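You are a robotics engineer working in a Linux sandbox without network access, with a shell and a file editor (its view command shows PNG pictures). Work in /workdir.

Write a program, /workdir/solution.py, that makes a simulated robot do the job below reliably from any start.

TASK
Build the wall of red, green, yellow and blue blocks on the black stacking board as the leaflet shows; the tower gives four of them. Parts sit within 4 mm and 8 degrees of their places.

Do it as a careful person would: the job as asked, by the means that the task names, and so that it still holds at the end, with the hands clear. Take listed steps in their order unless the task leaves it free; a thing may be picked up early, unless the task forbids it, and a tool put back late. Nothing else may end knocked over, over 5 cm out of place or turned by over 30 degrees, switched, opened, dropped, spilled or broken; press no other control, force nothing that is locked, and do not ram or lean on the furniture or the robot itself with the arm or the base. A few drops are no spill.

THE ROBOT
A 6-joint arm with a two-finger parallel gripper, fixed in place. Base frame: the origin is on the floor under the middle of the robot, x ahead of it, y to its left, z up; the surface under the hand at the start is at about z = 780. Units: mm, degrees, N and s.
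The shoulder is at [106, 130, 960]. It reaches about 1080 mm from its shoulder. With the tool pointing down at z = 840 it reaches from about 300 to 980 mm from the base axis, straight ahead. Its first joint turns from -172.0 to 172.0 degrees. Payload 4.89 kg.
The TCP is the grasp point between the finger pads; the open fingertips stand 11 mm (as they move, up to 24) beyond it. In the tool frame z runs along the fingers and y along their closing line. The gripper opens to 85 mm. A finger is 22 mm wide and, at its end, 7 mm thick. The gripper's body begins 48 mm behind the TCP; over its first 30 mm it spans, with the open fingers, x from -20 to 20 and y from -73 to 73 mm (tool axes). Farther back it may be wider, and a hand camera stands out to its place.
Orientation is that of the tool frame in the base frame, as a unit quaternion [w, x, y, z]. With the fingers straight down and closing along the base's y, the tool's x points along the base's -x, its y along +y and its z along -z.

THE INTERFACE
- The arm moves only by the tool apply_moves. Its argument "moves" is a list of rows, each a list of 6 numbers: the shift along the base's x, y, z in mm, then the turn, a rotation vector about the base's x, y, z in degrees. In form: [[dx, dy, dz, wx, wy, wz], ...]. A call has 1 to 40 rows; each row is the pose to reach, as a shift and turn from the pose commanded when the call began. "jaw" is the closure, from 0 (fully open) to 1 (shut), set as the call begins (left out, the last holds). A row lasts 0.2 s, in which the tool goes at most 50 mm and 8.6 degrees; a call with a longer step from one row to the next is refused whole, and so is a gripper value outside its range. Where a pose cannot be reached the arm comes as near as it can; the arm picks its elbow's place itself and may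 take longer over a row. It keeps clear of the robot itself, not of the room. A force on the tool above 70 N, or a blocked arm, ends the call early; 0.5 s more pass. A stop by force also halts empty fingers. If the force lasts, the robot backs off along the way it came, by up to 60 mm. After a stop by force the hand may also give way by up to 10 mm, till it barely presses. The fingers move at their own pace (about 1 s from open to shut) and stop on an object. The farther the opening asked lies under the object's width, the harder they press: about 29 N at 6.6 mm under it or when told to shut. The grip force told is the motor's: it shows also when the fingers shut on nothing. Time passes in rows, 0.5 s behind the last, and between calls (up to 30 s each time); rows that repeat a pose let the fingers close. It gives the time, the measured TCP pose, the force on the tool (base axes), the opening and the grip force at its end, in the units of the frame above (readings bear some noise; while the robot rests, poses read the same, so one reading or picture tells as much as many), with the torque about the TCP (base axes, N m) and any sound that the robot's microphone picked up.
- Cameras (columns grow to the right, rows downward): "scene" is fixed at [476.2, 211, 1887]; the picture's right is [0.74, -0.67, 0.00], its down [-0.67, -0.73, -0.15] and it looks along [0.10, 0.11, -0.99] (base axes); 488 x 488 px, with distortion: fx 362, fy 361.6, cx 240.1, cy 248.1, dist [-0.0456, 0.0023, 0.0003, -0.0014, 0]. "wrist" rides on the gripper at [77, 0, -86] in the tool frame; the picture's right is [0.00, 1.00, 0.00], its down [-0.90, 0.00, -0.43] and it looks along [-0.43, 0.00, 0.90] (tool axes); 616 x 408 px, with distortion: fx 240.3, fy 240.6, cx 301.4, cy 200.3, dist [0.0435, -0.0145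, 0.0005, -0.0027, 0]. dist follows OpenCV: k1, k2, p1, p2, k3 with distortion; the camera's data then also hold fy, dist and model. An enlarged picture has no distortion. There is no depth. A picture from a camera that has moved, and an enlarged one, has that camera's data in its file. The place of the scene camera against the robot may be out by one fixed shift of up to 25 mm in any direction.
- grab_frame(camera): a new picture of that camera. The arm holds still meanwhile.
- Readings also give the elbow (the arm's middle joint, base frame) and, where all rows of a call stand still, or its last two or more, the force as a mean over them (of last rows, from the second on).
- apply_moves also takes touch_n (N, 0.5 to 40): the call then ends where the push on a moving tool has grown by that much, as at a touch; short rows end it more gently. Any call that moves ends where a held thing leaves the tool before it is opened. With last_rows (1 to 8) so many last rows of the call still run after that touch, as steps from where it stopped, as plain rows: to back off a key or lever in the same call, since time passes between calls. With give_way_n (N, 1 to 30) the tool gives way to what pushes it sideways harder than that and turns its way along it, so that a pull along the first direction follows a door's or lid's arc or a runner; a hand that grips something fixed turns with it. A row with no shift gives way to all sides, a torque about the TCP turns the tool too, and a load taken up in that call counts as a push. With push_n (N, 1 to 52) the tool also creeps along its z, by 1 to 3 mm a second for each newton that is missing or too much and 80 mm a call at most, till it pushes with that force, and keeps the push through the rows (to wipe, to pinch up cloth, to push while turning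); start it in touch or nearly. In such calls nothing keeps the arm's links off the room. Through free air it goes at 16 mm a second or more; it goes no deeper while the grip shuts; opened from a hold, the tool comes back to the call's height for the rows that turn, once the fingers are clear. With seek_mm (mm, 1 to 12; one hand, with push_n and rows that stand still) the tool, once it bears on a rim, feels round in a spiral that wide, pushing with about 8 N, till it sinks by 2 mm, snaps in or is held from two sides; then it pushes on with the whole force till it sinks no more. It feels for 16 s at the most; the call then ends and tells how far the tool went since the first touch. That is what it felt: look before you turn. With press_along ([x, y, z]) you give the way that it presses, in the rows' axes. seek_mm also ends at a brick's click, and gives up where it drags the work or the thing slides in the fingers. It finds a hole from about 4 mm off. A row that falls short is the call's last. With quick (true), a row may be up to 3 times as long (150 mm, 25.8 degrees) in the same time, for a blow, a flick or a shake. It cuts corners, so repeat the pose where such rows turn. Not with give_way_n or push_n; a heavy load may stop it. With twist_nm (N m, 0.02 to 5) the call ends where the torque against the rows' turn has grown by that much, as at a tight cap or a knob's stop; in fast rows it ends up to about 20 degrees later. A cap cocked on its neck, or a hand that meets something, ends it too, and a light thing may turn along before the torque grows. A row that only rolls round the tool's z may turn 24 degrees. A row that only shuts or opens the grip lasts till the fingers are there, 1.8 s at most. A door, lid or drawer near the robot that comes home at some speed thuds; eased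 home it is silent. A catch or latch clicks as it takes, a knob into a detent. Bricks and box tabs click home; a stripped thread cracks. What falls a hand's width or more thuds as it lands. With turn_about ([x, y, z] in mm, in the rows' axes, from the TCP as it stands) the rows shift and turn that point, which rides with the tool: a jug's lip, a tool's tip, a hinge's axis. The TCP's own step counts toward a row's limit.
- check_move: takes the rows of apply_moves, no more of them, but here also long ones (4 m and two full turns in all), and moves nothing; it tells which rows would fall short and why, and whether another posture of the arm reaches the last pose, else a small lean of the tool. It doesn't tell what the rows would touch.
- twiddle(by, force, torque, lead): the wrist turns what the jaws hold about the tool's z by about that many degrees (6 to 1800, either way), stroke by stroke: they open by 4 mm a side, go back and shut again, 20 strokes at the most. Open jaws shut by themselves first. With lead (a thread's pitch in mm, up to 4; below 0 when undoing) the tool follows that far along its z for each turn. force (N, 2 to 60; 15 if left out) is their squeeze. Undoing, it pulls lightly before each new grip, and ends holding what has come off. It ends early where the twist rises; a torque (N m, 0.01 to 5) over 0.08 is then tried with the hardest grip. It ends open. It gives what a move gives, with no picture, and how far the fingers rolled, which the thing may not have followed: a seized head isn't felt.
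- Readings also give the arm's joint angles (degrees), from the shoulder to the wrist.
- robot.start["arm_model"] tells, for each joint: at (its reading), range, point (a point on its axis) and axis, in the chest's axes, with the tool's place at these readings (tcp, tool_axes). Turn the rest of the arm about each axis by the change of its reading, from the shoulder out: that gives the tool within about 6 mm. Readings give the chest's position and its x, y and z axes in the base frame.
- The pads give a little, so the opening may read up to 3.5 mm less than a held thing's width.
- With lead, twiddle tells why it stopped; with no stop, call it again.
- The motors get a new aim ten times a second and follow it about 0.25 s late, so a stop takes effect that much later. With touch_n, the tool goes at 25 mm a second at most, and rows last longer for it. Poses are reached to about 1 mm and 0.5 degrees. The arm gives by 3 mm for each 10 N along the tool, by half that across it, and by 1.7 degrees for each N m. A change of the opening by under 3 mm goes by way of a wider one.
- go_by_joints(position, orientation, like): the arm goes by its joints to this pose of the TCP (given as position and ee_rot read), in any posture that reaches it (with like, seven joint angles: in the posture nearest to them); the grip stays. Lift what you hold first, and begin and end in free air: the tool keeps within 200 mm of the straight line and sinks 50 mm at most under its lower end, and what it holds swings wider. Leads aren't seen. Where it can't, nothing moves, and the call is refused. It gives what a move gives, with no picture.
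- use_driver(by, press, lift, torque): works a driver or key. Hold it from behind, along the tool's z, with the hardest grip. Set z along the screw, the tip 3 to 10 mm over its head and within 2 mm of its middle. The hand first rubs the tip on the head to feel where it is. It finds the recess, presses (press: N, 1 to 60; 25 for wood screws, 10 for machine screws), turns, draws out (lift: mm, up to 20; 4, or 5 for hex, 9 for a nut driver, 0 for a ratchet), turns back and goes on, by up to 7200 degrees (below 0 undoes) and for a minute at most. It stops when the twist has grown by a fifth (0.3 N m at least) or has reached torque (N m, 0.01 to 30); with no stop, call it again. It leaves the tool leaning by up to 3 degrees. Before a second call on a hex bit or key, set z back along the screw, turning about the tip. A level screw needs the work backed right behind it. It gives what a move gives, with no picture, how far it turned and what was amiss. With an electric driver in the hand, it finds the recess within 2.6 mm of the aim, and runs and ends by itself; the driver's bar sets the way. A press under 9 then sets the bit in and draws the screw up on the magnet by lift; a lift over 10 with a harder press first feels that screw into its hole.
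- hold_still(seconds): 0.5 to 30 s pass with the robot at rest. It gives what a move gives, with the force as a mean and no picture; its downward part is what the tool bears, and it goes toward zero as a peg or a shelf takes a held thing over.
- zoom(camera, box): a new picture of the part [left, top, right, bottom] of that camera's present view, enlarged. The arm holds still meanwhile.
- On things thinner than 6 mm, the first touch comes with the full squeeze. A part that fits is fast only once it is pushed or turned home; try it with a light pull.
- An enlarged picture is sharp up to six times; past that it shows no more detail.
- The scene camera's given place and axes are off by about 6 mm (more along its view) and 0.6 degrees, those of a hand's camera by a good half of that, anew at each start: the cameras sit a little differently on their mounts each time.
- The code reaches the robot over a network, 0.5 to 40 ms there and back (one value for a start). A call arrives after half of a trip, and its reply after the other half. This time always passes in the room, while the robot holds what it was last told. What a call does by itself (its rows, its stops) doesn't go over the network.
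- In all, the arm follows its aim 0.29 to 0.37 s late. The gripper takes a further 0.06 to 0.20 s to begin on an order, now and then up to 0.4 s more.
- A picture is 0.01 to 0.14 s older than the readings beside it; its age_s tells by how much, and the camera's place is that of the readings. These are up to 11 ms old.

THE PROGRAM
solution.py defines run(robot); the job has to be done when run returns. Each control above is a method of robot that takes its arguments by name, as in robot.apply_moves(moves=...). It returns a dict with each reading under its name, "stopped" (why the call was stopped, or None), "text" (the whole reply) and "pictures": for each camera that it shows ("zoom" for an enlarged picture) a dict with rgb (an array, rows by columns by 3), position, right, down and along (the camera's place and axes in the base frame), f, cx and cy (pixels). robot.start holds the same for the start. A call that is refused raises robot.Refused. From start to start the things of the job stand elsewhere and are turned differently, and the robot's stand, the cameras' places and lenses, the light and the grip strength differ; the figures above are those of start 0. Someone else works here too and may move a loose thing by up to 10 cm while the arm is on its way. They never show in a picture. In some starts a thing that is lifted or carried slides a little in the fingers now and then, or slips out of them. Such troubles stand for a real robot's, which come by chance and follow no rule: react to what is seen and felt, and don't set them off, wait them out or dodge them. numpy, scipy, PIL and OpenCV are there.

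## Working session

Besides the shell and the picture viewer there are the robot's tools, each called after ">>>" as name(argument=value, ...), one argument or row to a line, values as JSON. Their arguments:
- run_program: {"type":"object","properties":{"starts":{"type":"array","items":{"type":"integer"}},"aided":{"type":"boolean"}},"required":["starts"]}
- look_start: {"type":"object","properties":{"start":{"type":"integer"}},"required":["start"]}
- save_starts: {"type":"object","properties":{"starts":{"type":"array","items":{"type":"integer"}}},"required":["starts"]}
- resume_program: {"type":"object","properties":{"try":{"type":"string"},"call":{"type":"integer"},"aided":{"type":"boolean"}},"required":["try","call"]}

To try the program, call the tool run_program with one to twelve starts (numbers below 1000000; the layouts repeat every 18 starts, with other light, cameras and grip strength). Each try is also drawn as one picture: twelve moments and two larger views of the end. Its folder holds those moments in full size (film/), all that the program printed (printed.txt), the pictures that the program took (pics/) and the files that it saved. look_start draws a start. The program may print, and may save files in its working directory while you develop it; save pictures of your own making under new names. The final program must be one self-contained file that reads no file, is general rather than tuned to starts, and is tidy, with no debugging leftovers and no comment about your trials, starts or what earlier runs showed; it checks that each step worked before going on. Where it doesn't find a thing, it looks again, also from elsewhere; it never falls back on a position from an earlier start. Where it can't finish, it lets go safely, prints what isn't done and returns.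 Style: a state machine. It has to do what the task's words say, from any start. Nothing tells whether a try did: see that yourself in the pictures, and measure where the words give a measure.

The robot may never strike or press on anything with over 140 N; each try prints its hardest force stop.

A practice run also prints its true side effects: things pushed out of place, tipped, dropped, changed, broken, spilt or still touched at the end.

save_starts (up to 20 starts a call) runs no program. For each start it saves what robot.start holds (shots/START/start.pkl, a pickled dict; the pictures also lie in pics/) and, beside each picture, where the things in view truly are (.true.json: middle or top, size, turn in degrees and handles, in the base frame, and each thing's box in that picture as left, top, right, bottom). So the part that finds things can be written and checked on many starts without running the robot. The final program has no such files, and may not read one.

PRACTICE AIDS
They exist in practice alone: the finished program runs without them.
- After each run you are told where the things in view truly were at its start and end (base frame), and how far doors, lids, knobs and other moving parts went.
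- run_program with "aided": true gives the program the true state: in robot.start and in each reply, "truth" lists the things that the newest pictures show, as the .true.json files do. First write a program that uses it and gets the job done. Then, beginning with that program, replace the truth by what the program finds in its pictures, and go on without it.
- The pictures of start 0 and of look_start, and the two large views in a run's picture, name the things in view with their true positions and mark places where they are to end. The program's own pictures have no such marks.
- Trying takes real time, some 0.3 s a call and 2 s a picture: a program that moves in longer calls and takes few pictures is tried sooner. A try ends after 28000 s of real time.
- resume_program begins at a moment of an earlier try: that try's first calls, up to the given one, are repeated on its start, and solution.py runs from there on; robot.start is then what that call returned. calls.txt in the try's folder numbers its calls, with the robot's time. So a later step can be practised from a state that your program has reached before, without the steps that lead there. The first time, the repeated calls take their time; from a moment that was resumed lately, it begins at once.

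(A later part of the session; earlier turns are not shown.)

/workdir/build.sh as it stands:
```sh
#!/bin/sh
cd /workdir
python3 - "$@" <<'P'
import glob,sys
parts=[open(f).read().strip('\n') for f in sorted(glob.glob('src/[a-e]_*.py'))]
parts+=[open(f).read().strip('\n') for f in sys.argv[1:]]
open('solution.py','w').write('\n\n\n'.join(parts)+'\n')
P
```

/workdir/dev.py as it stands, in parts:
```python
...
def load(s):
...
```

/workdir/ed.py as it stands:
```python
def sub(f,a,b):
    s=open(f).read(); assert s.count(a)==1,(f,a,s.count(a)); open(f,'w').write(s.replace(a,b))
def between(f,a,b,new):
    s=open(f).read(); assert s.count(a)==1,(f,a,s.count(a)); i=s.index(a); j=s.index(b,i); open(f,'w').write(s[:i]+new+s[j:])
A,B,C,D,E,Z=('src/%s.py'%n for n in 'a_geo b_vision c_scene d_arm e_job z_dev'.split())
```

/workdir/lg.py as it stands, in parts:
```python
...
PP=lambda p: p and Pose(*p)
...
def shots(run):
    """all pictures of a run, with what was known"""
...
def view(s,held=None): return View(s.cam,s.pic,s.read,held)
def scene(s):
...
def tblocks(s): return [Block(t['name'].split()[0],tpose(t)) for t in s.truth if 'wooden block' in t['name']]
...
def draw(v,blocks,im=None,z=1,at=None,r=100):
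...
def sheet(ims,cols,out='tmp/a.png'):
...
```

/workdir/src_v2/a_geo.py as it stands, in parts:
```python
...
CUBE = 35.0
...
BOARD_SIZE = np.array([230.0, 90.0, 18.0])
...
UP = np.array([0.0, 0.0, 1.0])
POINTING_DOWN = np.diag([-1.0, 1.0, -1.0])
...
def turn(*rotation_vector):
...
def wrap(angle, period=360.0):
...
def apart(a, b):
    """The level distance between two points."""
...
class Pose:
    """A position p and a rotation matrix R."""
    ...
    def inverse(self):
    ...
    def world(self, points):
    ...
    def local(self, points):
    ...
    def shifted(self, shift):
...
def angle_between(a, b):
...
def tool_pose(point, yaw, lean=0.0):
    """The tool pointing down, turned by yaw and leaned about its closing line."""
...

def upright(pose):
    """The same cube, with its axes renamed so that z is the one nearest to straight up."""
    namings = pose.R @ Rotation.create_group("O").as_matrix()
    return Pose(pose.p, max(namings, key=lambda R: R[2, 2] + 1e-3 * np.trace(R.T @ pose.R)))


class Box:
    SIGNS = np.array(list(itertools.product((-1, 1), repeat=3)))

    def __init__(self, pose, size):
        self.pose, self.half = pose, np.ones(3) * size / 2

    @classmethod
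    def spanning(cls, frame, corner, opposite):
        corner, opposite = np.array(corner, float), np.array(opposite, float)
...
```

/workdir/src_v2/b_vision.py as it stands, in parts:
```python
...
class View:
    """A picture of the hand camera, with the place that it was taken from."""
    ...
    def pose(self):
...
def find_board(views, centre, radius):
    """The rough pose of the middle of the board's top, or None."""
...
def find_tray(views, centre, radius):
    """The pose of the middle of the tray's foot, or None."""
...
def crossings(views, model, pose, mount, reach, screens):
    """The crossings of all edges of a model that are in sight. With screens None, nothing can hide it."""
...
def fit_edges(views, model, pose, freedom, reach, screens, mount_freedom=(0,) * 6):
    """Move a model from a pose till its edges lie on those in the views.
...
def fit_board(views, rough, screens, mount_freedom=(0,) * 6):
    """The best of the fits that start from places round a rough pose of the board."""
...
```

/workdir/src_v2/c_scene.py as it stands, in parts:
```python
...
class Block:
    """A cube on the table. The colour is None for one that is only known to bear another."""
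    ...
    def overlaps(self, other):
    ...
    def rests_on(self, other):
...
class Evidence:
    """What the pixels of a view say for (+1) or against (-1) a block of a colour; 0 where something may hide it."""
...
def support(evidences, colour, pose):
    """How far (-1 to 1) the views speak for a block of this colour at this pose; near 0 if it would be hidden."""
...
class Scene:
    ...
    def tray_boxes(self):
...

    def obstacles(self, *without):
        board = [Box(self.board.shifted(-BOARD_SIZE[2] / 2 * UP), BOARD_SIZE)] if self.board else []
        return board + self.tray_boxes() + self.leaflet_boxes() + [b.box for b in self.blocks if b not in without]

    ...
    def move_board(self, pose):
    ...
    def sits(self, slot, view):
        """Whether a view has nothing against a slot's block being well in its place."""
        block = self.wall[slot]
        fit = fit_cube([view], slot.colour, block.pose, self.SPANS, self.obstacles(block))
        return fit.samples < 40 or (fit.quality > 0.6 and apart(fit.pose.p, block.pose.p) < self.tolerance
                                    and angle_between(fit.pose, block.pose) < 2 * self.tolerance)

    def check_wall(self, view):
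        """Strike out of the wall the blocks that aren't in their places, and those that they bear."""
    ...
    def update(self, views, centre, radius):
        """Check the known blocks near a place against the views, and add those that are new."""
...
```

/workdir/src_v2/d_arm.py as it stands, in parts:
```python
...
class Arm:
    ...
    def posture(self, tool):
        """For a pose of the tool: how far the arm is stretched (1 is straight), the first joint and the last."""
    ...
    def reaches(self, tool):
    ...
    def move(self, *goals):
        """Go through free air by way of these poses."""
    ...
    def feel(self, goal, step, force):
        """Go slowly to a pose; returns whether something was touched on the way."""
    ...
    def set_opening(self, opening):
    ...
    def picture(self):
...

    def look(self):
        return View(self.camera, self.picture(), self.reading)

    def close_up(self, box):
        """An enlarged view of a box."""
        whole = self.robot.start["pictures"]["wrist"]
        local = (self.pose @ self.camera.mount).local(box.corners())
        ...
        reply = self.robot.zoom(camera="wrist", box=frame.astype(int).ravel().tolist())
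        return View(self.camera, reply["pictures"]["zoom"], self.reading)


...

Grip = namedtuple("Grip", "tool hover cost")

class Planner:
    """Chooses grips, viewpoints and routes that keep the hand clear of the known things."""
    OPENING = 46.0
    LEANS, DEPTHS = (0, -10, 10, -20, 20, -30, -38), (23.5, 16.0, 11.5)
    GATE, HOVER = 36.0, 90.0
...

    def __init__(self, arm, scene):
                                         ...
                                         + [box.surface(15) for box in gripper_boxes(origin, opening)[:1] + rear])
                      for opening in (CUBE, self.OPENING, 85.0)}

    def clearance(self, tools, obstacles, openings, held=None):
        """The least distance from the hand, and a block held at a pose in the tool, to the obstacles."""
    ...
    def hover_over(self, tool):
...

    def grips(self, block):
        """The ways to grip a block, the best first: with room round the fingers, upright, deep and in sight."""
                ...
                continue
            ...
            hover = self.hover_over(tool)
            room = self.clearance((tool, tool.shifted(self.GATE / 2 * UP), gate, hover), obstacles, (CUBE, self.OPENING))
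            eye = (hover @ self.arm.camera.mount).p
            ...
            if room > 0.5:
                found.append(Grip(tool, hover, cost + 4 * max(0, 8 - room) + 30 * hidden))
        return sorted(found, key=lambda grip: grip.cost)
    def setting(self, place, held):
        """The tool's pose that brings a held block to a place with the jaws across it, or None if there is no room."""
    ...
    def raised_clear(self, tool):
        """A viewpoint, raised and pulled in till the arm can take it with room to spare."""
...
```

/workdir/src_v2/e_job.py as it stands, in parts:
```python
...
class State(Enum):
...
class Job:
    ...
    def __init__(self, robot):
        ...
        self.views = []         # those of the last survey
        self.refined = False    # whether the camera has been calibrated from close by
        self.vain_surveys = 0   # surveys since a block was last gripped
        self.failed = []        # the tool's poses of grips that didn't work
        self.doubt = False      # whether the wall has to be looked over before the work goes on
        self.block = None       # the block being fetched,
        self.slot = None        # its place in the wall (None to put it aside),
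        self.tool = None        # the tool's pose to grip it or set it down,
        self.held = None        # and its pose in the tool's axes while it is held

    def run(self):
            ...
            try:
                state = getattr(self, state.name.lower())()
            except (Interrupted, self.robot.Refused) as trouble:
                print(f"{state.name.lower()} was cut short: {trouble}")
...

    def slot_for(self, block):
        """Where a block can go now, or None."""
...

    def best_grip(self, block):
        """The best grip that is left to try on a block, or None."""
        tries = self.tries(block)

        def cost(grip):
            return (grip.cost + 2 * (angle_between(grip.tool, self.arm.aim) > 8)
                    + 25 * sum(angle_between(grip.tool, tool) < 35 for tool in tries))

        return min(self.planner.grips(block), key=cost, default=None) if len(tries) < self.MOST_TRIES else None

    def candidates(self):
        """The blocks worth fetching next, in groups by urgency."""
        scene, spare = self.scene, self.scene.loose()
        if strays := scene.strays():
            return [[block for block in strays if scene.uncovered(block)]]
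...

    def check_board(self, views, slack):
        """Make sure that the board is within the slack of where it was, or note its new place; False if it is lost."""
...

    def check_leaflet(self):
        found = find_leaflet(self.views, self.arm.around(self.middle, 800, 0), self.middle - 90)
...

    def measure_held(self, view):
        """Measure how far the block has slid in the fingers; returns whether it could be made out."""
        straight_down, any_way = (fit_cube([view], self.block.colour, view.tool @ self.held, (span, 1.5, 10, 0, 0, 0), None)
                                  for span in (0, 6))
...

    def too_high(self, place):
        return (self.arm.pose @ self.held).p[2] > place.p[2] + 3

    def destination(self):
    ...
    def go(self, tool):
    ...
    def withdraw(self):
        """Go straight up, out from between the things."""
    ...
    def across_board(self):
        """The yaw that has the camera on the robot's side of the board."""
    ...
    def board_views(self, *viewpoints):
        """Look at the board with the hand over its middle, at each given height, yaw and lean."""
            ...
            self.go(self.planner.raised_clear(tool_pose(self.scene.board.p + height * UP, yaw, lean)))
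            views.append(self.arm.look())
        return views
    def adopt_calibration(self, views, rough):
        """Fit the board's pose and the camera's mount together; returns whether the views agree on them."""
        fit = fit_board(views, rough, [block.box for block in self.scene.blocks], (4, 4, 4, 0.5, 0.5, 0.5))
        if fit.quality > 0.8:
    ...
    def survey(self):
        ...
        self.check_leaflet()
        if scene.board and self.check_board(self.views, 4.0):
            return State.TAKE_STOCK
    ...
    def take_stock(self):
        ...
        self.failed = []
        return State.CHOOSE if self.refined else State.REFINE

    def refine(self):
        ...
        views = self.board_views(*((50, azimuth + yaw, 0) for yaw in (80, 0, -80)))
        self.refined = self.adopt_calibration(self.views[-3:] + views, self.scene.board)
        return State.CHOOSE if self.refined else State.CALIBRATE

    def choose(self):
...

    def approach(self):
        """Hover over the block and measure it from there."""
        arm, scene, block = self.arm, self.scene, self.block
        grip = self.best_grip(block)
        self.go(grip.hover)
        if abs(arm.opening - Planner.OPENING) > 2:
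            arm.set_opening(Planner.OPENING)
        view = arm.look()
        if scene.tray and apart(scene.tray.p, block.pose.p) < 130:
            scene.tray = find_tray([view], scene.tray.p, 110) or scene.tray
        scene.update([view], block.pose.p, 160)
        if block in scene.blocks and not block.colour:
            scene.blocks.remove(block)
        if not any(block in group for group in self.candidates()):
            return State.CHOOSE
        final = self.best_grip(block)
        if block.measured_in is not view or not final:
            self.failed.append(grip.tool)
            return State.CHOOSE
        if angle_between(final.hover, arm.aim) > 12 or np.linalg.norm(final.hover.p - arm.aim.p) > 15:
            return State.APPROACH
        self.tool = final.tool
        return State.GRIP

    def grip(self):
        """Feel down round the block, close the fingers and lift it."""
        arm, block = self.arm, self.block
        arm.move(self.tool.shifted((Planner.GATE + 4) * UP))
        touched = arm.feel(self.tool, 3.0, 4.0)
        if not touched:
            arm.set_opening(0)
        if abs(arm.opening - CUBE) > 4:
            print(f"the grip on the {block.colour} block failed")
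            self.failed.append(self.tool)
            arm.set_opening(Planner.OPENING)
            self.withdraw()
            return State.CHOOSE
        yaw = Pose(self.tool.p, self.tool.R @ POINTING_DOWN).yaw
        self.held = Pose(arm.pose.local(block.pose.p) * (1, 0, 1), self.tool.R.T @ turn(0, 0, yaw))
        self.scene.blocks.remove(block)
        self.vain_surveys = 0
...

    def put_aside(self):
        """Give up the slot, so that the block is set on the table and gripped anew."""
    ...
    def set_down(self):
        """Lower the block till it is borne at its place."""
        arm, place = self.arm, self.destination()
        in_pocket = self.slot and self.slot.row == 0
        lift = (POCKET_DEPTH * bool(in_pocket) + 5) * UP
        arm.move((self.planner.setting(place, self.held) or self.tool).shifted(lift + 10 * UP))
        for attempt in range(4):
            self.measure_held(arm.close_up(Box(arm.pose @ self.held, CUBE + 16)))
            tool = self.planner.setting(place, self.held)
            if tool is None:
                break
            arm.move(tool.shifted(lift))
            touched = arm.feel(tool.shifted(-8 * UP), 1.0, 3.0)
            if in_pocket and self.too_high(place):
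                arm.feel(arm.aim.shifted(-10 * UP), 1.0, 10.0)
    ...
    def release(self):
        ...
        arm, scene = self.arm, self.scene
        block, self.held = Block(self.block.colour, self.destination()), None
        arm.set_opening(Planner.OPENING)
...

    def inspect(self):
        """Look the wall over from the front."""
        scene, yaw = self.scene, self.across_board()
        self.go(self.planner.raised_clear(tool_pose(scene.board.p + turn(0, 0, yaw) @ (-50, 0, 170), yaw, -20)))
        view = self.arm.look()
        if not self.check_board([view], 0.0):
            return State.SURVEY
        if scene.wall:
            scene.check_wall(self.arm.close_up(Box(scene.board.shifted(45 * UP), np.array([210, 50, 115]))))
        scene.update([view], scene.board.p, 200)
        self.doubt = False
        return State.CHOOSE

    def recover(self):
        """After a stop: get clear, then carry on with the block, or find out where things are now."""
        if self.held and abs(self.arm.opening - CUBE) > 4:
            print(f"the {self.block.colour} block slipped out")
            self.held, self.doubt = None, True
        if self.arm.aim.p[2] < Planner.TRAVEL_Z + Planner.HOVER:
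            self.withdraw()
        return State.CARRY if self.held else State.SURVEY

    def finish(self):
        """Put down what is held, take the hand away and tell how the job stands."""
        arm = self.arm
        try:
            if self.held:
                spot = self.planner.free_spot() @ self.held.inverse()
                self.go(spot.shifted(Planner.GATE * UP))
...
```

```bash
cd /workdir; python3 score.py $(ls runs | grep ^015); cat > t26.py <<'P'
# things that moved without being held
from lg import *
for run in sys.argv[1:]:
    start,log=pickle.load(open(f'runs/{run}/log.pkl','rb')); last={}; ev=[]; slides=[]
    seen=[]
    for i,(name,kw,r,info) in enumerate(log):
        if name=='apply_moves': continue
        for t in r.get('truth',[]):
            c=np.array(t['centre'])
            if 'wooden' in t['name'] or t['name'] in('stacking board','block tray') or 'leaf' in t['name']:
                old=[p for n,p in seen if n==t['name']]
                if old and min(np.linalg.norm(c-p) for p in old)>6 and info['state'] not in('carry','set_down','release') and not (i<12 and 'wooden' in t['name']): ev.append((i+1,info['state'],t['name'][:8],c.tolist()))
                seen.append((t['name'],c))
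    print(run,ev)
P
python3 t26.py $(ls runs | grep -E "^01[45]")
```

```text
015_start16 true off 0.5 0.3 1.3 1.3 2.3 1.4 0.6 0.7 0.3 | rel err 0.8/1.1 off<1.9 ang<0.5 q>0.91 n>66; ins err 0.9/3.0 off<3.1 ang<4.0 q>0.80 n>21;
015_start17 true off 0.8 0.3 0.9 0.6 0.9 1.0 0.6 1.2 1.2 | rel err 0.8/1.3 off<1.1 ang<0.5 q>0.97 n>66; ins err 0.5/1.3 off<1.2 ang<3.5 q>0.84 n>19;
015_start18 true off 0.9 0.7 0.5 1.1 1.0 0.0 0.4 0.5 1.9 | rel err 0.8/1.1 off<1.1 ang<0.2 q>0.94 n>66; ins err 1.1/2.5 off<5.3 ang<5.8 q>0.75 n>17;
015_start19 true off 0.9 0.8 0.6 1.4 1.6 1.4 0.9 0.7 0.6 | rel err 0.7/1.1 off<1.0 ang<0.7 q>0.98 n>66; ins err 0.5/1.4 off<1.6 ang<5.1 q>0.84 n>18;
015_start20 true off 0.6 0.4 1.0 0.6 1.7 1.0 1.1 1.0 0.4 | rel err 0.6/0.9 off<0.9 ang<0.7 q>0.97 n>66; ins err 0.9/2.2 off<1.9 ang<6.4 q>0.84 n>19;
015_start21 true off 0.7 0.2 1.2 1.1 0.5 1.0 1.0 0.2 0.2 | rel err 0.4/1.0 off<1.0 ang<0.6 q>0.89 n>66; ins err 0.7/1.5 off<1.8 ang<4.9 q>0.78 n>18;
015_start22 true off 0.8 0.5 1.0 1.7 1.3 1.4 0.7 0.5 1.0 | rel err 0.7/1.0 off<0.7 ang<0.4 q>0.92 n>66; ins err 0.6/3.4 off<2.5 ang<3.2 q>0.79 n>18;
015_start23 true off 0.6 0.4 1.0 0.6 1.1 1.0 0.7 1.0 0.4 | rel err 0.4/1.2 off<1.4 ang<0.7 q>0.95 n>66; ins err 0.6/1.3 off<2.5 ang<2.9 q>0.68 n>17;
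015_start25 true off 0.4 0.4 0.4 1.0 0.9 0.0 0.7 0.9 1.2 | rel err 1.0/1.6 off<0.6 ang<0.5 q>0.97 n>66; ins err 0.9/2.1 off<2.0 ang<5.7 q>0.79 n>18;
015_start27 true off 1.6 1.0 0.3 1.1 1.2 1.0 1.5 1.8 0.3 | rel err 0.3/1.1 off<1.4 ang<0.4 q>0.94 n>66; ins err 1.1/1.8 off<2.4 ang<5.4 q>0.79 n>18;
7 bad
014_start12 [(86, 'inspect', 'green wo', [509.0, 430.0, 807.0]), (133, 'inspect', 'green wo', [560.0, 373.0, 842.0]), (169, 'inspect', 'blue woo', [542.0, 393.0, 877.0])]
014_start13 [(88, 'inspect', 'yellow w', [442.0, 506.0, 807.0]), (143, 'inspect', 'yellow w', [508.0, 468.0, 842.0]), (175, 'inspect', 'blue woo', [442.0, 506.0, 877.0])]
014_start14 [(86, 'inspect', 'yellow w', [563.0, 356.0, 807.0]), (133, 'inspect', 'yellow w', [609.0, 416.0, 842.0]), (171, 'inspect', 'blue woo', [562.0, 356.0, 877.0])]
014_start15 [(85, 'inspect', 'yellow w', [678.0, 324.0, 807.0]), (132, 'inspect', 'yellow w', [732.0, 270.0, 842.0]), (164, 'inspect', 'blue woo', [678.0, 324.0, 877.0])]
014_start6 [(85, 'inspect', 'yellow w', [567.0, 270.0, 807.0]), (132, 'inspect', 'green wo', [550.0, 252.0, 842.0]), (166, 'inspect', 'blue woo', [568.0, 270.0, 877.0])]
014_start8 [(85, 'inspect', 'green wo', [345.0, 317.0, 807.0]), (132, 'inspect', 'yellow w', [454.0, 255.0, 842.0]), (164, 'inspect', 'blue woo', [389.0, 292.0, 877.0])]
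015_start16 [(86, 'inspect', 'yellow w', [501.0, 488.0, 807.0]), (154, 'inspect', 'yellow w', [450.0, 431.0, 842.0]), (192, 'inspect', 'blue woo', [501.0, 487.0, 877.0])]
015_start17 [(85, 'inspect', 'yellow w', [529.0, 312.0, 807.0]), (133, 'inspect', 'green wo', [526.0, 286.0, 842.0]), (165, 'inspect', 'blue woo', [529.0, 311.0, 877.0])]
015_start18 [(85, 'inspect', 'yellow w', [535.0, 307.0, 807.0]), (132, 'inspect', 'green wo', [521.0, 328.0, 842.0]), (164, 'inspect', 'blue woo', [537.0, 303.0, 877.0])]
015_start19 [(86, 'inspect', 'yellow w', [643.0, 262.0, 807.0]), (133, 'inspect', 'yellow w', [677.0, 194.0, 842.0]), (165, 'inspect', 'blue woo', [643.0, 261.0, 877.0])]
015_start20 [(85, 'inspect', 'green wo', [572.0, 443.0, 807.0]), (134, 'inspect', 'green wo', [525.0, 383.0, 842.0]), (166, 'inspect', 'blue woo', [540.0, 403.0, 877.0])]
015_start21 [(85, 'inspect', 'yellow w', [518.0, 273.0, 807.0]), (136, 'inspect', 'green wo', [543.0, 266.0, 842.0]), (168, 'inspect', 'blue woo', [518.0, 273.0, 877.0])]
015_start22 [(85, 'inspect', 'green wo', [637.0, 220.0, 807.0]), (134, 'inspect', 'yellow w', [545.0, 307.0, 842.0]), (168, 'inspect', 'blue woo', [600.0, 254.0, 877.0])]
015_start23 [(86, 'inspect', 'green wo', [415.0, 501.0, 807.0]), (139, 'inspect', 'green wo', [473.0, 453.0, 842.0]), (171, 'inspect', 'blue woo', [455.0, 469.0, 877.0])]
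015_start25 [(85, 'inspect', 'yellow w', [467.0, 258.0, 807.0]), (132, 'inspect', 'yellow w', [515.0, 315.0, 842.0]), (164, 'inspect', 'blue woo', [466.0, 258.0, 877.0])]
015_start27 [(85, 'inspect', 'green wo', [558.0, 419.0, 807.0]), (132, 'inspect', 'green wo', [490.0, 450.0, 842.0]), (164, 'inspect', 'blue woo', [513.0, 439.0, 877.0])]
```

View /workdir/tmp/a.png

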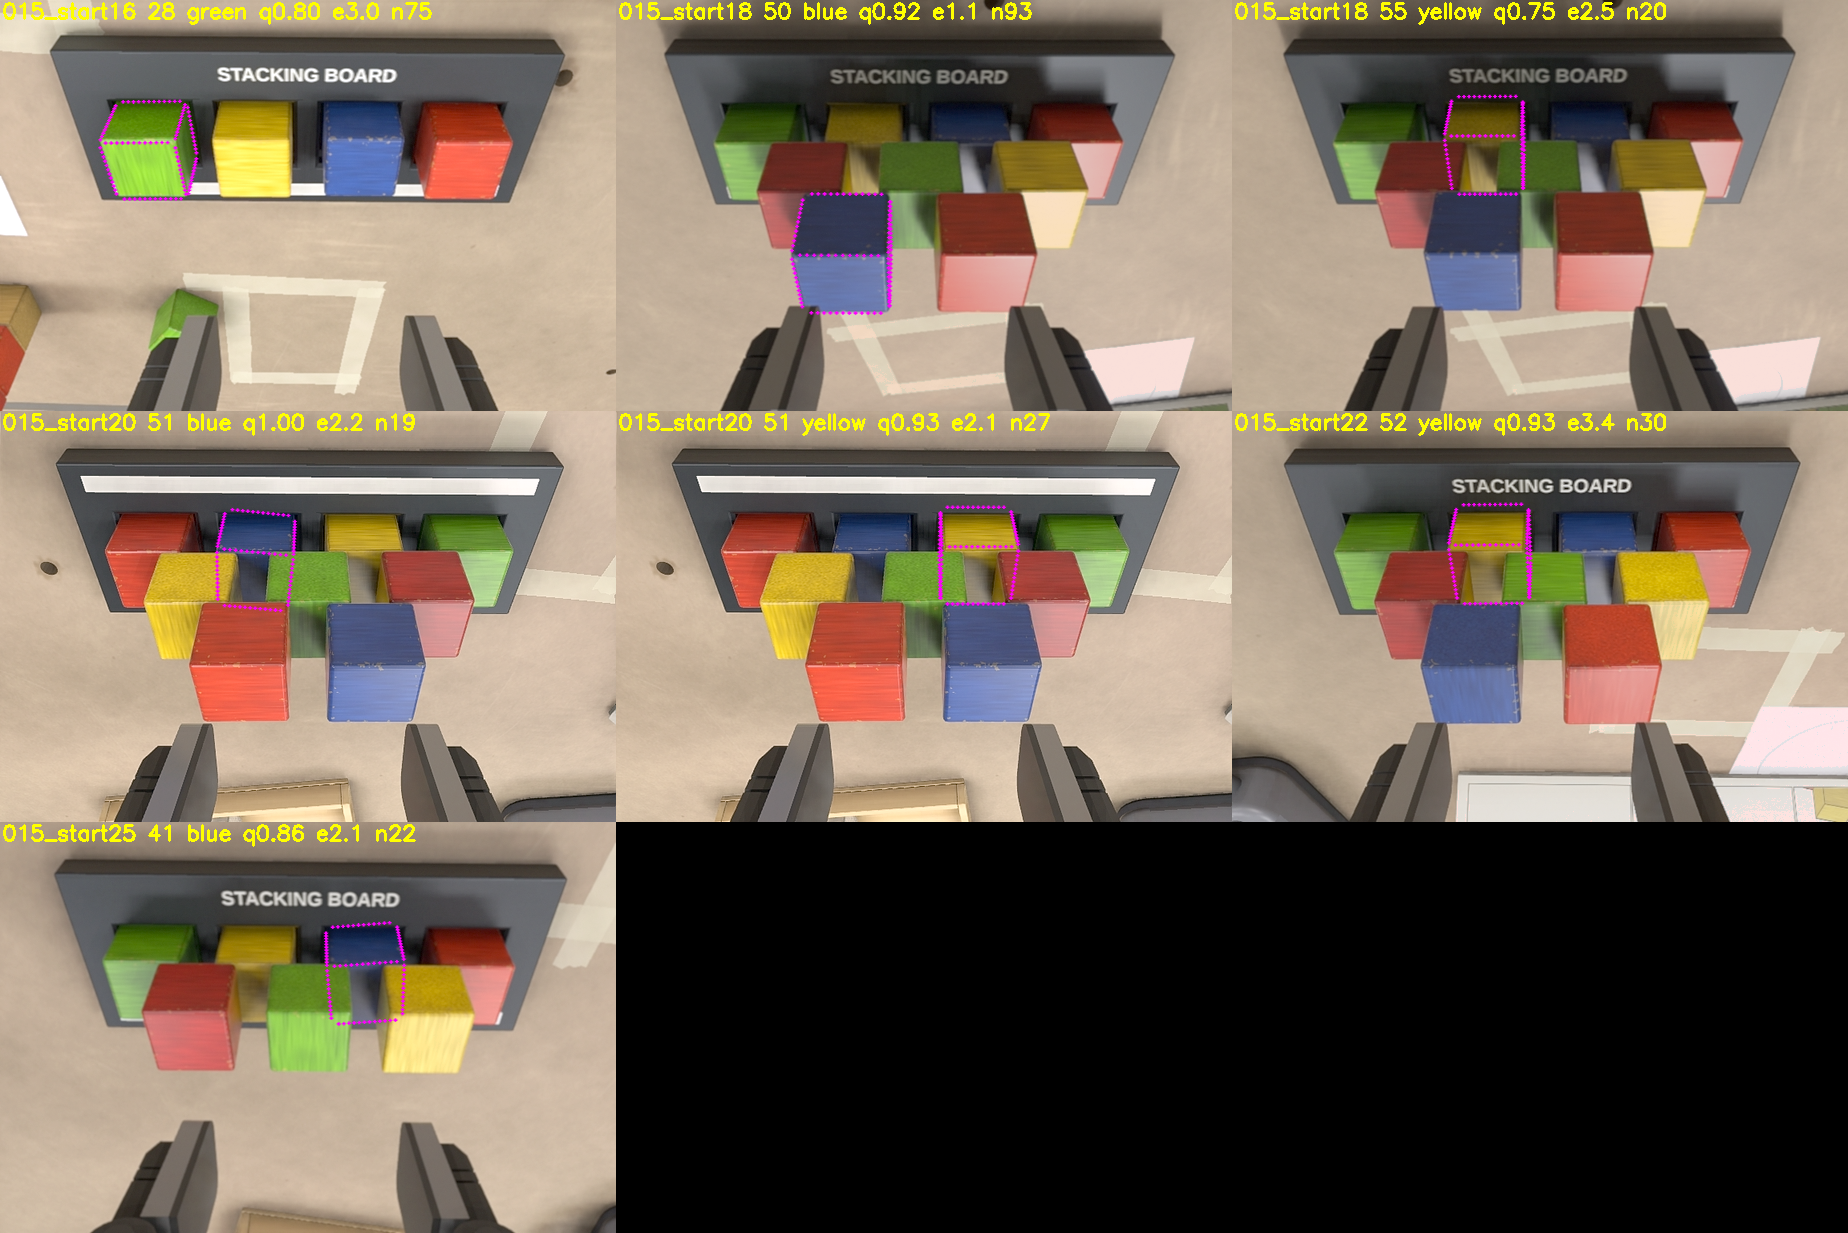

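```bash
cd /workdir && grep -n -B3 -A14 "#15[3-9]" runs/015_start18/trace.txt | cut -c1-200 | sed -n 1,60p; python3 t14.py 015_start18 2>&1 | tail -12
```

```text
262-    -> GRIP cpu 0.6
263-GRIP t=310
264-   #152 {'touch_n': 4.0} [390.  524.7 815.9] F [-0.4  0.4  0.1] w 45.5 
265:   #153 {'jaw': 1.0} [390.  524.7 815.9] F [-0.1 -0.9 -0.4] w 34.8 
266-    held [-0.  -0.  18.4] [0. 0. 0.] Slot(row=2, x=-25.2, colour='blue') 
267-    -> CARRY cpu 0.0
268-CARRY t=319
269:   #156 pic 47
270-    held [-0.  -0.  18.6] [0. 0. 0.] Slot(row=2, x=-25.2, colour='blue') [err [-0.5  0.1 -0.4] -0.3 blu]
271-    -> SET_DOWN cpu 2.1
272-SET_DOWN t=322
273:   #158 pic 48
274-   #160 {'touch_n': 3.0} [537.  303.5 895.8] F [-0.6  0.8  0.3] w 34.8 stopped in row 8: the force on the tool changed by as much as was aske
275-    held [-0.   0.  18.1] [0. 0. 0.] Slot(row=2, x=-25.2, colour='blue') [err [0.  0.5 0.7] -0.3 blu]
276-    off [-0.2 -0.4  0.2]
277-    -> RELEASE cpu 0.1
278-RELEASE t=329
279-   #161 {'jaw': 0.46272189349112425} [537.  303.5 895.8] F [ 0.2 -0.2  0.9] w 45.3 
280-    -> CHOOSE cpu 0.0
281-CHOOSE t=333
282-    blue [390.1 524.7 797.5] 68 m207 
283-    -> INSPECT cpu 0.0
284-INSPECT t=333
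285-   #164 pic 49
286-   #165 pic 50
287-    blue 2 [-5.2 -1.4  0. ] -0.7 m209 [err [0.7 0.1 0.5] -1.0 blu]
015_start18
   blue   grip [-0.2 16.4] | [ 0.6 16.8]{'tilt': 0, 'foot_top_z': [880.0, 915.0]} [ 0.8 16.3]{'tilt': 0, 'foot_top_z': [814.0, 849.0]}
   red    grip [ 0.2 17.3] | [ 0.3 17.7]{'tilt': 0, 'foot_top_z': [879.0, 914.0]} [ 0.5 17.5]{'tilt': 0, 'foot_top_z': [813.0, 848.0]}
   green  grip [ 0.4 17.4] | [ 0.8 17.6]{'tilt': 0, 'foot_top_z': [880.0, 915.0]} [ 0.6 17.2]{'tilt': 0, 'foot_top_z': [813.0, 848.0]}
   yellow grip [-0.2 17.4] | [ 0.3 17.6]{'tilt': 0, 'foot_top_z': [882.0, 917.0]} [ 0.5 17.7]{'tilt': 0, 'foot_top_z': [814.0, 849.0]}
   red    grip [ 0.3 16.5] | [ 0.8 16. ]{'tilt': 0, 'foot_top_z': [915.0, 950.0]} [ 0.9 15.9]{'tilt': 0, 'foot_top_z': [840.0, 875.0]}
   yellow grip [ 0.5 29.5] | [ 0.4 29.6]{'tilt': 0, 'foot_top_z': [914.0, 950.0]} [ 0.9 29.6]{'tilt': 0, 'foot_top_z': [839.0, 875.0]}
   green  grip [ 0.4 17.5] | [ 1.2 17.8]{'tilt': 0, 'foot_top_z': [915.0, 950.0]} [ 1.  17.4]{'tilt': 0, 'foot_top_z': [840.0, 875.0]}
   red    grip [-0.5 17.5] | [ 1.  17.9]{'tilt': 0, 'foot_top_z': [949.0, 984.0]} [ 1.1 17.9]{'tilt': 0, 'foot_top_z': [875.0, 910.0]}
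   blue   grip [-0.  18.4] | [ 0.3 18.2]{'tilt': 0, 'foot_top_z': [949.0, 984.0]} [ 0.3 18. ]{'tilt': 0, 'foot_top_z': [875.0, 910.0]}
   blue   grip [-0.2 16.9] | [-0.1 17. ]{'tilt': 0, 'foot_top_z': [950.0, 985.0]} [ 0.3 17.2]{'tilt': 0, 'foot_top_z': [875.0, 910.0]}
[{'name': 'blue wooden block', 'centre': [533.0, 307.0, 892.0], 'size': [35.0, 35.0, 35.0], 'yaw': -59.0, 'tilt': 0, 'foot_top_z': [875.0, 910.0]}]
```

```bash
cd /workdir && cat > t27.py <<'P'
# board fits in carry views
from lg import *
from multiprocessing import Pool
def work(run):
    S=shots(run); out=[]; ims=[]
    for s in S:
        if s.state=='carry' or s.state=='inspect' and not s.zoom:
            v=view(s,PP(s.next['held']) if s.state=='carry' else None); sc=scene(s); scr=[b.box for b in sc.blocks]
            f=fit_edges([v], board_edges, sc.board, (5, 5, 0, 0, 0, 2), 4, scr); d=sc.board.local(f.pose.p); nx=sc.board.local(PP(s.next['board']).p)
            if s.state=='carry' and (f.quality<.88 or np.hypot(*d[:2])>1.5):
                r=find_board([v],sc.board.p,130); o=r and fit_board([v],r,scr)
                out.append('%s %d %s local %s %.1f q%.2f n%d | other %s | taken %s'%(run,s.n,s.info['slot'][:2],d[:2],wrap(f.pose.yaw-sc.board.yaw),f.quality,f.samples,o and '%s q%.2f n%d'%(sc.board.local(o.pose.p)[:2],o.quality,o.samples),nx[:2]))
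                if np.hypot(*nx[:2])>2:
                    a=draw(v,[],v.rgb**.7)
                    for c in crossings([v],board_edges,PP(s.next['board']),v.camera.mount,2,scr):
                        for p in c.pixels: cv2.circle(a,np.rint(p*16).astype(int),20,(255,0,255),-1,cv2.LINE_AA,4)
                    ims.append(a)
    return out,ims
I=[]
for o,ims in Pool(2).map(work,sys.argv[1:]):
    I+=ims
    for l in o: print(l)
if I: sheet(I[:6],3)
P
python3 t27.py $(ls runs | grep -E "^01[45]") 011_start10
```

```text
015_start18 13 (0, 25.2) local [-0.  0.] -0.0 q0.77 n74 | other [15.5  0. ] q0.72 n78 | taken [0. 0.]
015_start18 17 (0, 75.6) local [-0. -0.] -0.1 q0.78 n74 | other [16.3 -0. ] q0.79 n73 | taken [0. 0.]
015_start18 21 (0, -75.6) local [-0.1  0.1] -0.0 q0.86 n59 | other None | taken [0. 0.]
015_start18 25 (0, -25.2) local [-0.1 -0.1] -0.0 q0.67 n79 | other [  22.9 -127. ] q0.00 n85 | taken [0. 0.]
015_start18 30 (1, -50.4) local [-0.  -0.2] -0.1 q0.77 n79 | other [-32.3  -0.2] q0.73 n85 | taken [0. 0.]
015_start18 34 (1, 50.4) local [-0.  -0.3] -0.1 q0.79 n81 | other [29.5 -0.4] q0.75 n87 | taken [0. 0.]
015_start18 38 (1, 0.0) local [-0.3 -0.4] -0.1 q0.84 n93 | other [-0.3 -0.4] q0.83 n93 | taken [0. 0.]
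015_start18 47 (2, -25.2) local [-4.1 -0.4] -0.1 q0.84 n86 | other [-4.2 -0.4] q0.84 n86 | taken [-4.1 -0.4]
011_start10 19 (0, 25.2) local [0.  0.1] -0.0 q0.84 n79 | other [40.4  0. ] q0.70 n81 | taken [0. 0.]
```

View /workdir/tmp/a.png

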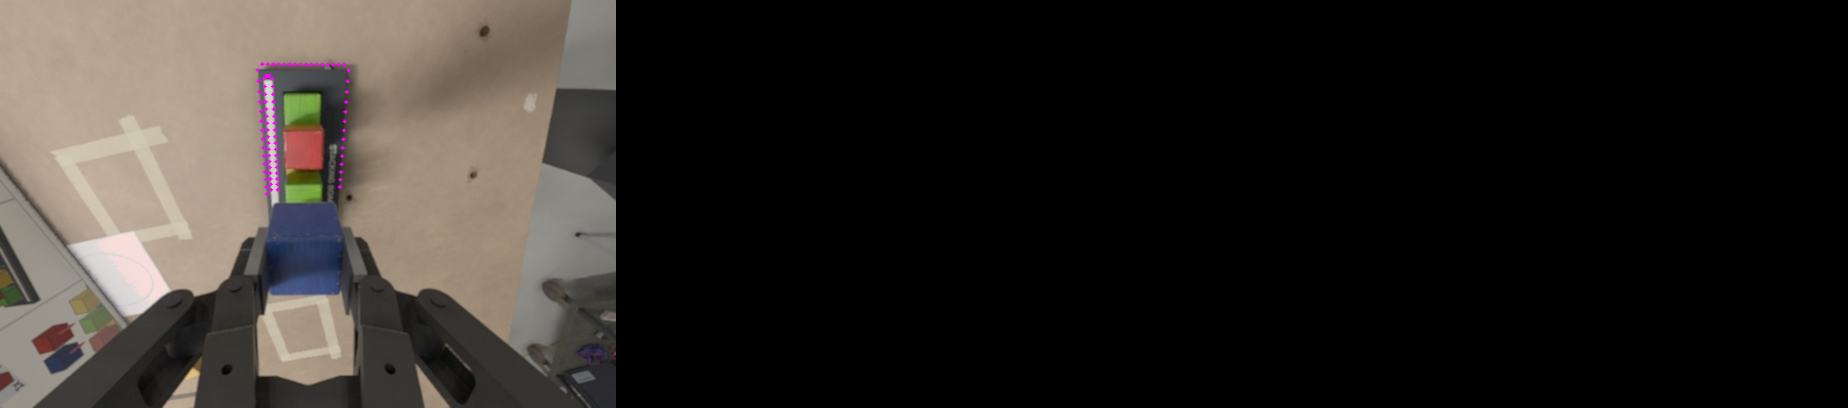

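```bash
cd /workdir && python3 - <<'P'
from ed import *
# geometry: unused helper
between(A,'def upright(pose):','class Box:','')
# arm
sub(D,'''    def look(self):
        return View(self.camera, self.picture(), self.reading)

    def close_up(self, box):''','''    def look(self, held=None):
        return View(self.camera, self.picture(), self.reading, held)

    def close_up(self, box, held=None):''')
sub(D,'reply["pictures"]["zoom"], self.reading)','reply["pictures"]["zoom"], self.reading, held)')
sub(D,'    OPENING = 46.0\n','    OPENING, WIDE_OPENING = 46.0, 66.0\n')
sub(D,'for opening in (CUBE, self.OPENING, 85.0)}','for opening in (CUBE, self.OPENING, self.WIDE_OPENING, 85.0)}')
sub(D,'def grips(self, block):','def grips(self, block, opening):')
sub(D,'gate, hover), obstacles, (CUBE, self.OPENING))','gate, hover), obstacles, (CUBE, opening))')
sub(D,'found.append(Grip(tool, hover, cost','found.append(Grip(tool, hover, opening, cost')
sub(D,'"tool hover cost"','"tool hover opening cost"')
# scene
sub(C,'''        return fit.samples < 40 or (fit.quality > 0.6 and apart(fit.pose.p, block.pose.p) < self.tolerance
                                    and angle_between(fit.pose, block.pose) < 2 * self.tolerance)''','''        tolerance = self.tolerance if slot.row else 5.0  # a block that is down in its pocket can't be off
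        return fit.samples < 40 or (fit.quality > 0.6 and apart(fit.pose.p, block.pose.p) < tolerance
                                    and angle_between(fit.pose, block.pose) < 2 * tolerance)''')
# job
between(E,'        self.refined = False    #','        self.vain_surveys = 0 ','        self.refinements = 2    # tries that are left to calibrate the camera from close by\n')
sub(E,'''        self.block = None       # the block being fetched,
        self.slot = None        # its place in the wall (None to put it aside),
        self.tool = None        # the tool's pose to grip it or set it down,
''','''        self.inspected = False  # whether that has been done with the present block in the hand
        self.block = None       # the block being fetched,
        self.plan = None        # the way to grip it,
        self.slot = None        # its place in the wall (None to put it aside),
''')
sub(E,'''            try:
                state = getattr''','''            try:
                state = State.RECOVER if self.slipped() else state
                state = getattr''')
sub(E,'''    def slot_for(self, block):''','''    def slipped(self):
        return self.held is not None and self.arm.opening < CUBE - 5

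    def slot_for(self, block):''')
between(E,'    def best_grip(self, block):','    def candidates','''    def best_grip(self, block):
        """The best grip that is left to try on a block, or None. One that defies measuring is gripped wide."""
        tries = self.tries(block)
        if len(tries) >= self.MOST_TRIES:
            return None

        def cost(grip):
            return (grip.cost + 2 * (angle_between(grip.tool, self.arm.aim) > 8)
                    + 25 * sum(angle_between(grip.tool, tool) < 35 for tool in tries))

        wide = len(tries) >= 2 and self.planner.grips(block, Planner.WIDE_OPENING)
        return min(wide or self.planner.grips(block, Planner.OPENING), key=cost, default=None)

''')
between(E,'    def check_board(self, views, slack):','    def check_leaflet','''    def board_fit(self, views):
        """The fit of the board's edges near where it is known to be."""
        return fit_edges(views, board_edges, self.scene.board, (5, 5, 0, 0, 0, 2), 4, self.scene.block_boxes())

    def board_shift(self, pose):
        """How far a pose puts the board's ends from where they are known to be."""
        ends = [(side * BOARD_SIZE[0] / 2, 0, 0) for side in (-1, 1)]
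        return np.linalg.norm(pose.world(ends) - self.scene.board.world(ends), axis=1).max()

    def follow_board(self, views, slack):
        """Note the board's new place if it has moved by more than the slack; False if it is lost."""
        fit = self.board_fit(views)
        if fit.quality < 0.88 and (rough := find_board(views, self.scene.board.p, 130)):
            other = fit_board(views, rough, self.scene.block_boxes())
            fit = other if other.quality > fit.quality + 0.05 else fit
        if fit.quality > 0.6 and self.board_shift(fit.pose) > slack:
            self.scene.move_board(fit.pose)
            self.doubt = True
        return fit.quality > 0.6

''')
sub(E,'''    def measure_held(self, view):
        """Measure how far the block has slid in the fingers; returns whether it could be made out."""
''','''    def measure_held(self):
        """Measure how far the block has slid in the fingers; returns whether it could be made out."""
        view = self.arm.close_up(Box(self.arm.pose @ self.held, CUBE + 20))
''')
sub(E,'views.append(self.arm.look())','views.append(self.arm.look(self.held))')
sub(E,'[block.box for block in self.scene.blocks], (4, 4','self.scene.block_boxes(), (4, 4')
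sub(C,'''    def obstacles(self, *without):''','''    def block_boxes(self, *without):
        return [block.box for block in self.blocks if block not in without]

    def obstacles(self, *without):''')
sub(C,'[b.box for b in self.blocks if b not in without]','self.block_boxes(*without)')
sub(E,'self.check_board(self.views, 4.0)','self.follow_board(self.views, 4.0)')
sub(E,'        self.refined = False\n','')
sub(E,'return State.CHOOSE if self.refined else State.REFINE','return State.REFINE if self.refinements else State.CHOOSE')
sub(E,'''        self.refined = self.adopt_calibration(self.views[-3:] + views, self.scene.board)
        return State.CHOOSE if self.refined else State.CALIBRATE
''','''        agreed = self.adopt_calibration(self.views[-3:] + views, self.scene.board)
        self.refinements = 0 if agreed else self.refinements - 1
        return State.CHOOSE if agreed else State.CALIBRATE
''')
between(E,'    def approach(self):','    def put_aside','''    def approach(self):
        """Hover over the block and measure it from there."""
        arm, scene, block = self.arm, self.scene, self.block
        grip = self.best_grip(block)
        self.go(grip.hover)
        if abs(arm.opening - grip.opening) > 2:
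            arm.set_opening(grip.opening)
        view = arm.look()
        if scene.tray and apart(scene.tray.p, block.pose.p) < 130:
            scene.tray = find_tray([view], scene.tray.p, 110) or scene.tray
        scene.update([view], block.pose.p, 160)
        if block in scene.blocks and not block.colour:
            scene.blocks.remove(block)
        self.block = next((other for group in self.candidates() for other in group if other.overlaps(block)), None)
        self.plan = self.block and self.best_grip(self.block)
        if not self.plan or self.block.measured_in is not view and len(self.tries(self.block)) < 2:
            self.failed.append(grip.tool)
            return State.CHOOSE
        there = angle_between(self.plan.hover, arm.aim) < 12 and np.linalg.norm(self.plan.hover.p - arm.aim.p) < 15
        return State.GRIP if there and self.plan.opening == grip.opening else State.APPROACH

    def grip(self):
        """Feel down round the block, close the fingers and lift it."""
        arm, block, tool = self.arm, self.block, self.plan.tool
        arm.move(tool.shifted((Planner.GATE + 4) * UP))
        touched = arm.feel(tool, 3.0, 4.0)
        if not touched:
            arm.set_opening(0)
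        if abs(arm.opening - CUBE) > 4:
            print(f"the grip on the {block.colour} block failed")
            self.failed.append(tool)
            arm.set_opening(self.plan.opening)
            self.withdraw()
            return State.CHOOSE
        yaw = Pose(tool.p, tool.R @ POINTING_DOWN).yaw
        self.held = Pose(arm.pose.local(block.pose.p) * (1, 0, 1), tool.R.T @ turn(0, 0, yaw))
        self.scene.blocks.remove(block)
        self.failed = [other for other in self.failed if apart(other.p, tool.p) > 30]
        self.vain_surveys, self.inspected = 0, False
        self.slot = self.slot_for(block) if block.measured_in else None
        self.withdraw()
        return State.CARRY

    def carry(self):
        """Bring the block over its place, and check from there how it is held and that the place is ready."""
        place = self.destination()
        tool = self.planner.setting(place, self.held)
        if tool is None:
            return self.put_aside()
        self.go(self.planner.hover_over(tool))
        if not self.measure_held() and self.slot:
            return self.put_aside()
        view = self.arm.look(self.held)
        if self.slot:
            fit, (least, slack) = self.board_fit([view]), (0.5, 7.0) if self.inspected else (0.88, 1.7)
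            if fit.quality < least or self.board_shift(fit.pose) > slack:
                return self.put_aside() if self.inspected else State.INSPECT
        self.scene.update([view], place.p, 160)
        self.slot = self.slot and self.slot_for(self.block)
        return State.SET_DOWN if np.linalg.norm(self.destination().p - place.p) < 10 else State.CARRY

''')
sub(E,'''        arm.move((self.planner.setting(place, self.held) or self.tool).shifted(lift + 10 * UP))
        for attempt in range(4):
            self.measure_held(arm.close_up(Box(arm.pose @ self.held, CUBE + 16)))
            tool = self.planner.setting(place, self.held)
            if tool is None:
                break
            arm.move(tool.shifted(lift))
''','''        heading = self.planner.nearer_heading(place, self.held)
        arm.move((heading @ self.held.inverse()).shifted(lift + 10 * UP))
        for attempt in range(4):
            self.measure_held()
            tool = heading @ self.held.inverse()
            arm.move(tool.shifted(lift))
''')
sub(E,'''            if abs(arm.opening - CUBE) > 4:
                return State.RECOVER''','''            if self.slipped():
                return State.RECOVER''')
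between(E,'    def inspect(self):','    def finish','''    def inspect(self):
        """Find the board anew from above and from the front, and look the wall over."""
        arm, scene, yaw, before = self.arm, self.scene, self.across_board(), self.scene.board
        views = self.board_views((200, yaw, 20))
        self.go(self.planner.raised_clear(tool_pose(before.p + turn(0, 0, yaw) @ (-50, 0, 170), yaw, -20)))
        views.append(arm.look(self.held))
        if not self.follow_board(views, 0.8):
            return self.put_aside() if self.held else State.SURVEY
        if self.board_shift(before) > 20:
            return State.INSPECT
        if scene.wall:
            scene.check_wall(arm.close_up(Box(scene.board.shifted(45 * UP), np.array([210, 50, 115])), self.held))
        scene.update(views, scene.board.p, 200)
        self.doubt, self.inspected = False, True
        self.slot = self.held and self.slot_for(self.block)
        return State.CARRY if self.held else State.CHOOSE

    def recover(self):
        """After a stop: get clear, then carry on with the block, or find out where things are now."""
        if self.slipped():
            print(f"the {self.block.colour} block slipped out")
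            self.held = None
        self.doubt = True
        if self.arm.aim.p[2] < Planner.TRAVEL_Z + Planner.HOVER:
            self.withdraw()
        return State.CARRY if self.held else State.SURVEY

''')
P
grep -n "def setting" -A12 src/d_arm.py
```

```text
181:    def setting(self, place, held):
182-        """The tool's pose that brings a held block to a place with the jaws across it, or None if there is no room."""
183-        found = []
184-        for half_turn in (0, 180):
185-            tool = place @ Pose((0, 0, 0), turn(0, 0, half_turn)) @ held.inverse()
186-            room = self.clearance((tool, self.hover_over(tool)), self.scene.obstacles(), (CUBE, self.OPENING))
187-            if self.arm.reaches(tool.shifted(self.GATE * UP)) and room > 0:
188-                turning = abs(self.arm.posture(tool)[2] - self.arm.posture(self.arm.aim)[2])
189-                found.append((turning, half_turn, tool))
190-        return min(found)[2] if found else None
191-
192-    def raised_clear(self, tool):
193-        """A viewpoint, raised and pulled in till the arm can take it with room to spare."""
```

```bash
cd /workdir && python3 - <<'P'
from ed import *
between(D,'    def setting(self, place, held):','    def raised_clear','''    def setting(self, place, held):
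        """The place, or the place half turned, whichever a held block gets to best; None if the hand has no room."""
        found = []
        for turned in (place, place @ Pose((0, 0, 0), turn(0, 0, 180))):
            tool = turned @ held.inverse()
            room = self.clearance((tool, self.hover_over(tool)), self.scene.obstacles(), (CUBE, self.OPENING))
            if self.arm.reaches(tool.shifted(self.GATE * UP)) and room > 0:
                found.append((abs(self.arm.posture(tool)[2] - self.arm.posture(self.arm.aim)[2]), turned))
        return min(found, key=lambda way: way[0])[1] if found else None

''')
sub(E,'''        self.slot = None        # its place in the wall (None to put it aside),
''','''        self.slot = None        # its slot in the wall (None to put it aside),
        self.place = None       # the pose to set it down in,
''')
sub(E,'''        place = self.destination()
        tool = self.planner.setting(place, self.held)
        if tool is None:
            return self.put_aside()
        self.go(self.planner.hover_over(tool))
''','''        self.place = place = self.planner.setting(self.destination(), self.held)
        if place is None:
            return self.put_aside()
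        self.go(self.planner.hover_over(place @ self.held.inverse()))
''')
sub(E,'arm, place = self.arm, self.destination()','arm, place = self.arm, self.place')
sub(E,'''        heading = self.planner.nearer_heading(place, self.held)
        arm.move((heading @ self.held.inverse()).shifted(lift + 10 * UP))''','''        arm.move((place @ self.held.inverse()).shifted(lift + 10 * UP))''')
sub(E,'tool = heading @ self.held.inverse()','tool = place @ self.held.inverse()')
sub(E,'Block(self.block.colour, self.destination()), None','Block(self.block.colour, self.place), None')
sub(E,'''    def too_high(self, place):
        return (self.arm.pose @ self.held).p[2] > place.p[2] + 3''','''    def too_high(self):
        return (self.arm.pose @ self.held).p[2] > self.place.p[2] + 3''')
s=open(E).read().replace('self.too_high(place)','self.too_high()'); open(E,'w').write(s)
P
./build.sh; cat > t28.py <<'P'
# colour support at the approach views
from lg import *
from multiprocessing import Pool
CS=("red","green","yellow","blue","orange","white")
def work(run):
    S=shots(run); out=[]
    for s in S:
        if s.state=='approach':
            v=view(s); sc=scene(s); ev=[Evidence(v,sc.tray_boxes())]; T=tblocks(s)
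            for b in T:
                if apart(b.pose.p,s.info['target'][0])<(110 if b.colour in('orange','white') else 10) and not any(o.rests_on(b) for o in T):
                    out.append((run,s.n,b.colour,[support(ev,c,b.pose) for c in CS]))
    return out
R=[r for o in Pool(2).map(work,sys.argv[1:]) for r in o]
np.set_printoptions(precision=2)
for c in CS:
    a=np.array([r[3] for r in R if r[2]==c])
    if len(a): print(c,len(a),'min',a.min(0),'median',np.median(a,0),'max',a.max(0))
for r in R:
    if r[2] in CS[:4] and r[3][CS.index(r[2])]<.3: print(r[:3],np.array(r[3]))
P
python3 t28.py $(ls runs | grep -E "^01[0145]")
```

```text
red 82 min [ 0.06 -0.97 -0.97 -0.97 -0.97 -0.33] median [ 0.96 -0.05 -0.05 -0.05 -0.02 -0.02] max [ 0.98 -0.01 -0.01 -0.01  0.01  0.85]
green 54 min [-0.18  0.88 -0.12 -0.14 -0.18 -0.14] median [-0.09  0.92 -0.07 -0.09 -0.09  0.06] max [-0.03  0.97 -0.   -0.03 -0.03  0.94]
yellow 53 min [-0.6  -0.6   0.58 -0.6  -0.6  -0.51] median [-0.11 -0.11  0.92 -0.11 -0.11 -0.09] max [-0.07 -0.07  0.94 -0.07 -0.07 -0.02]
blue 54 min [-0.74 -0.74 -0.74  0.48 -0.74 -0.33] median [-0.27 -0.26 -0.27  0.8  -0.27  0.72] max [ 0.09 -0.05 -0.05  0.95 -0.05  0.98]
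orange 20 min [-0.97 -0.97 -0.97 -0.97 -0.23 -0.97] median [-0.06 -0.06 -0.06 -0.06  0.95 -0.06] max [-0.   -0.   -0.   -0.    0.98 -0.  ]
white 27 min [-0.98 -0.98 -0.98 -0.98 -0.98 -0.59] median [-0.98 -0.98 -0.98 -0.98 -0.98  0.87] max [-0.22 -0.22 -0.22 -0.22 -0.22  0.98]
('010_start4', 13, 'red') [ 0.06 -0.97 -0.97 -0.97 -0.97  0.85]
('011_start9', 32, 'red') [ 0.18 -0.96 -0.96 -0.96 -0.96  0.61]
```

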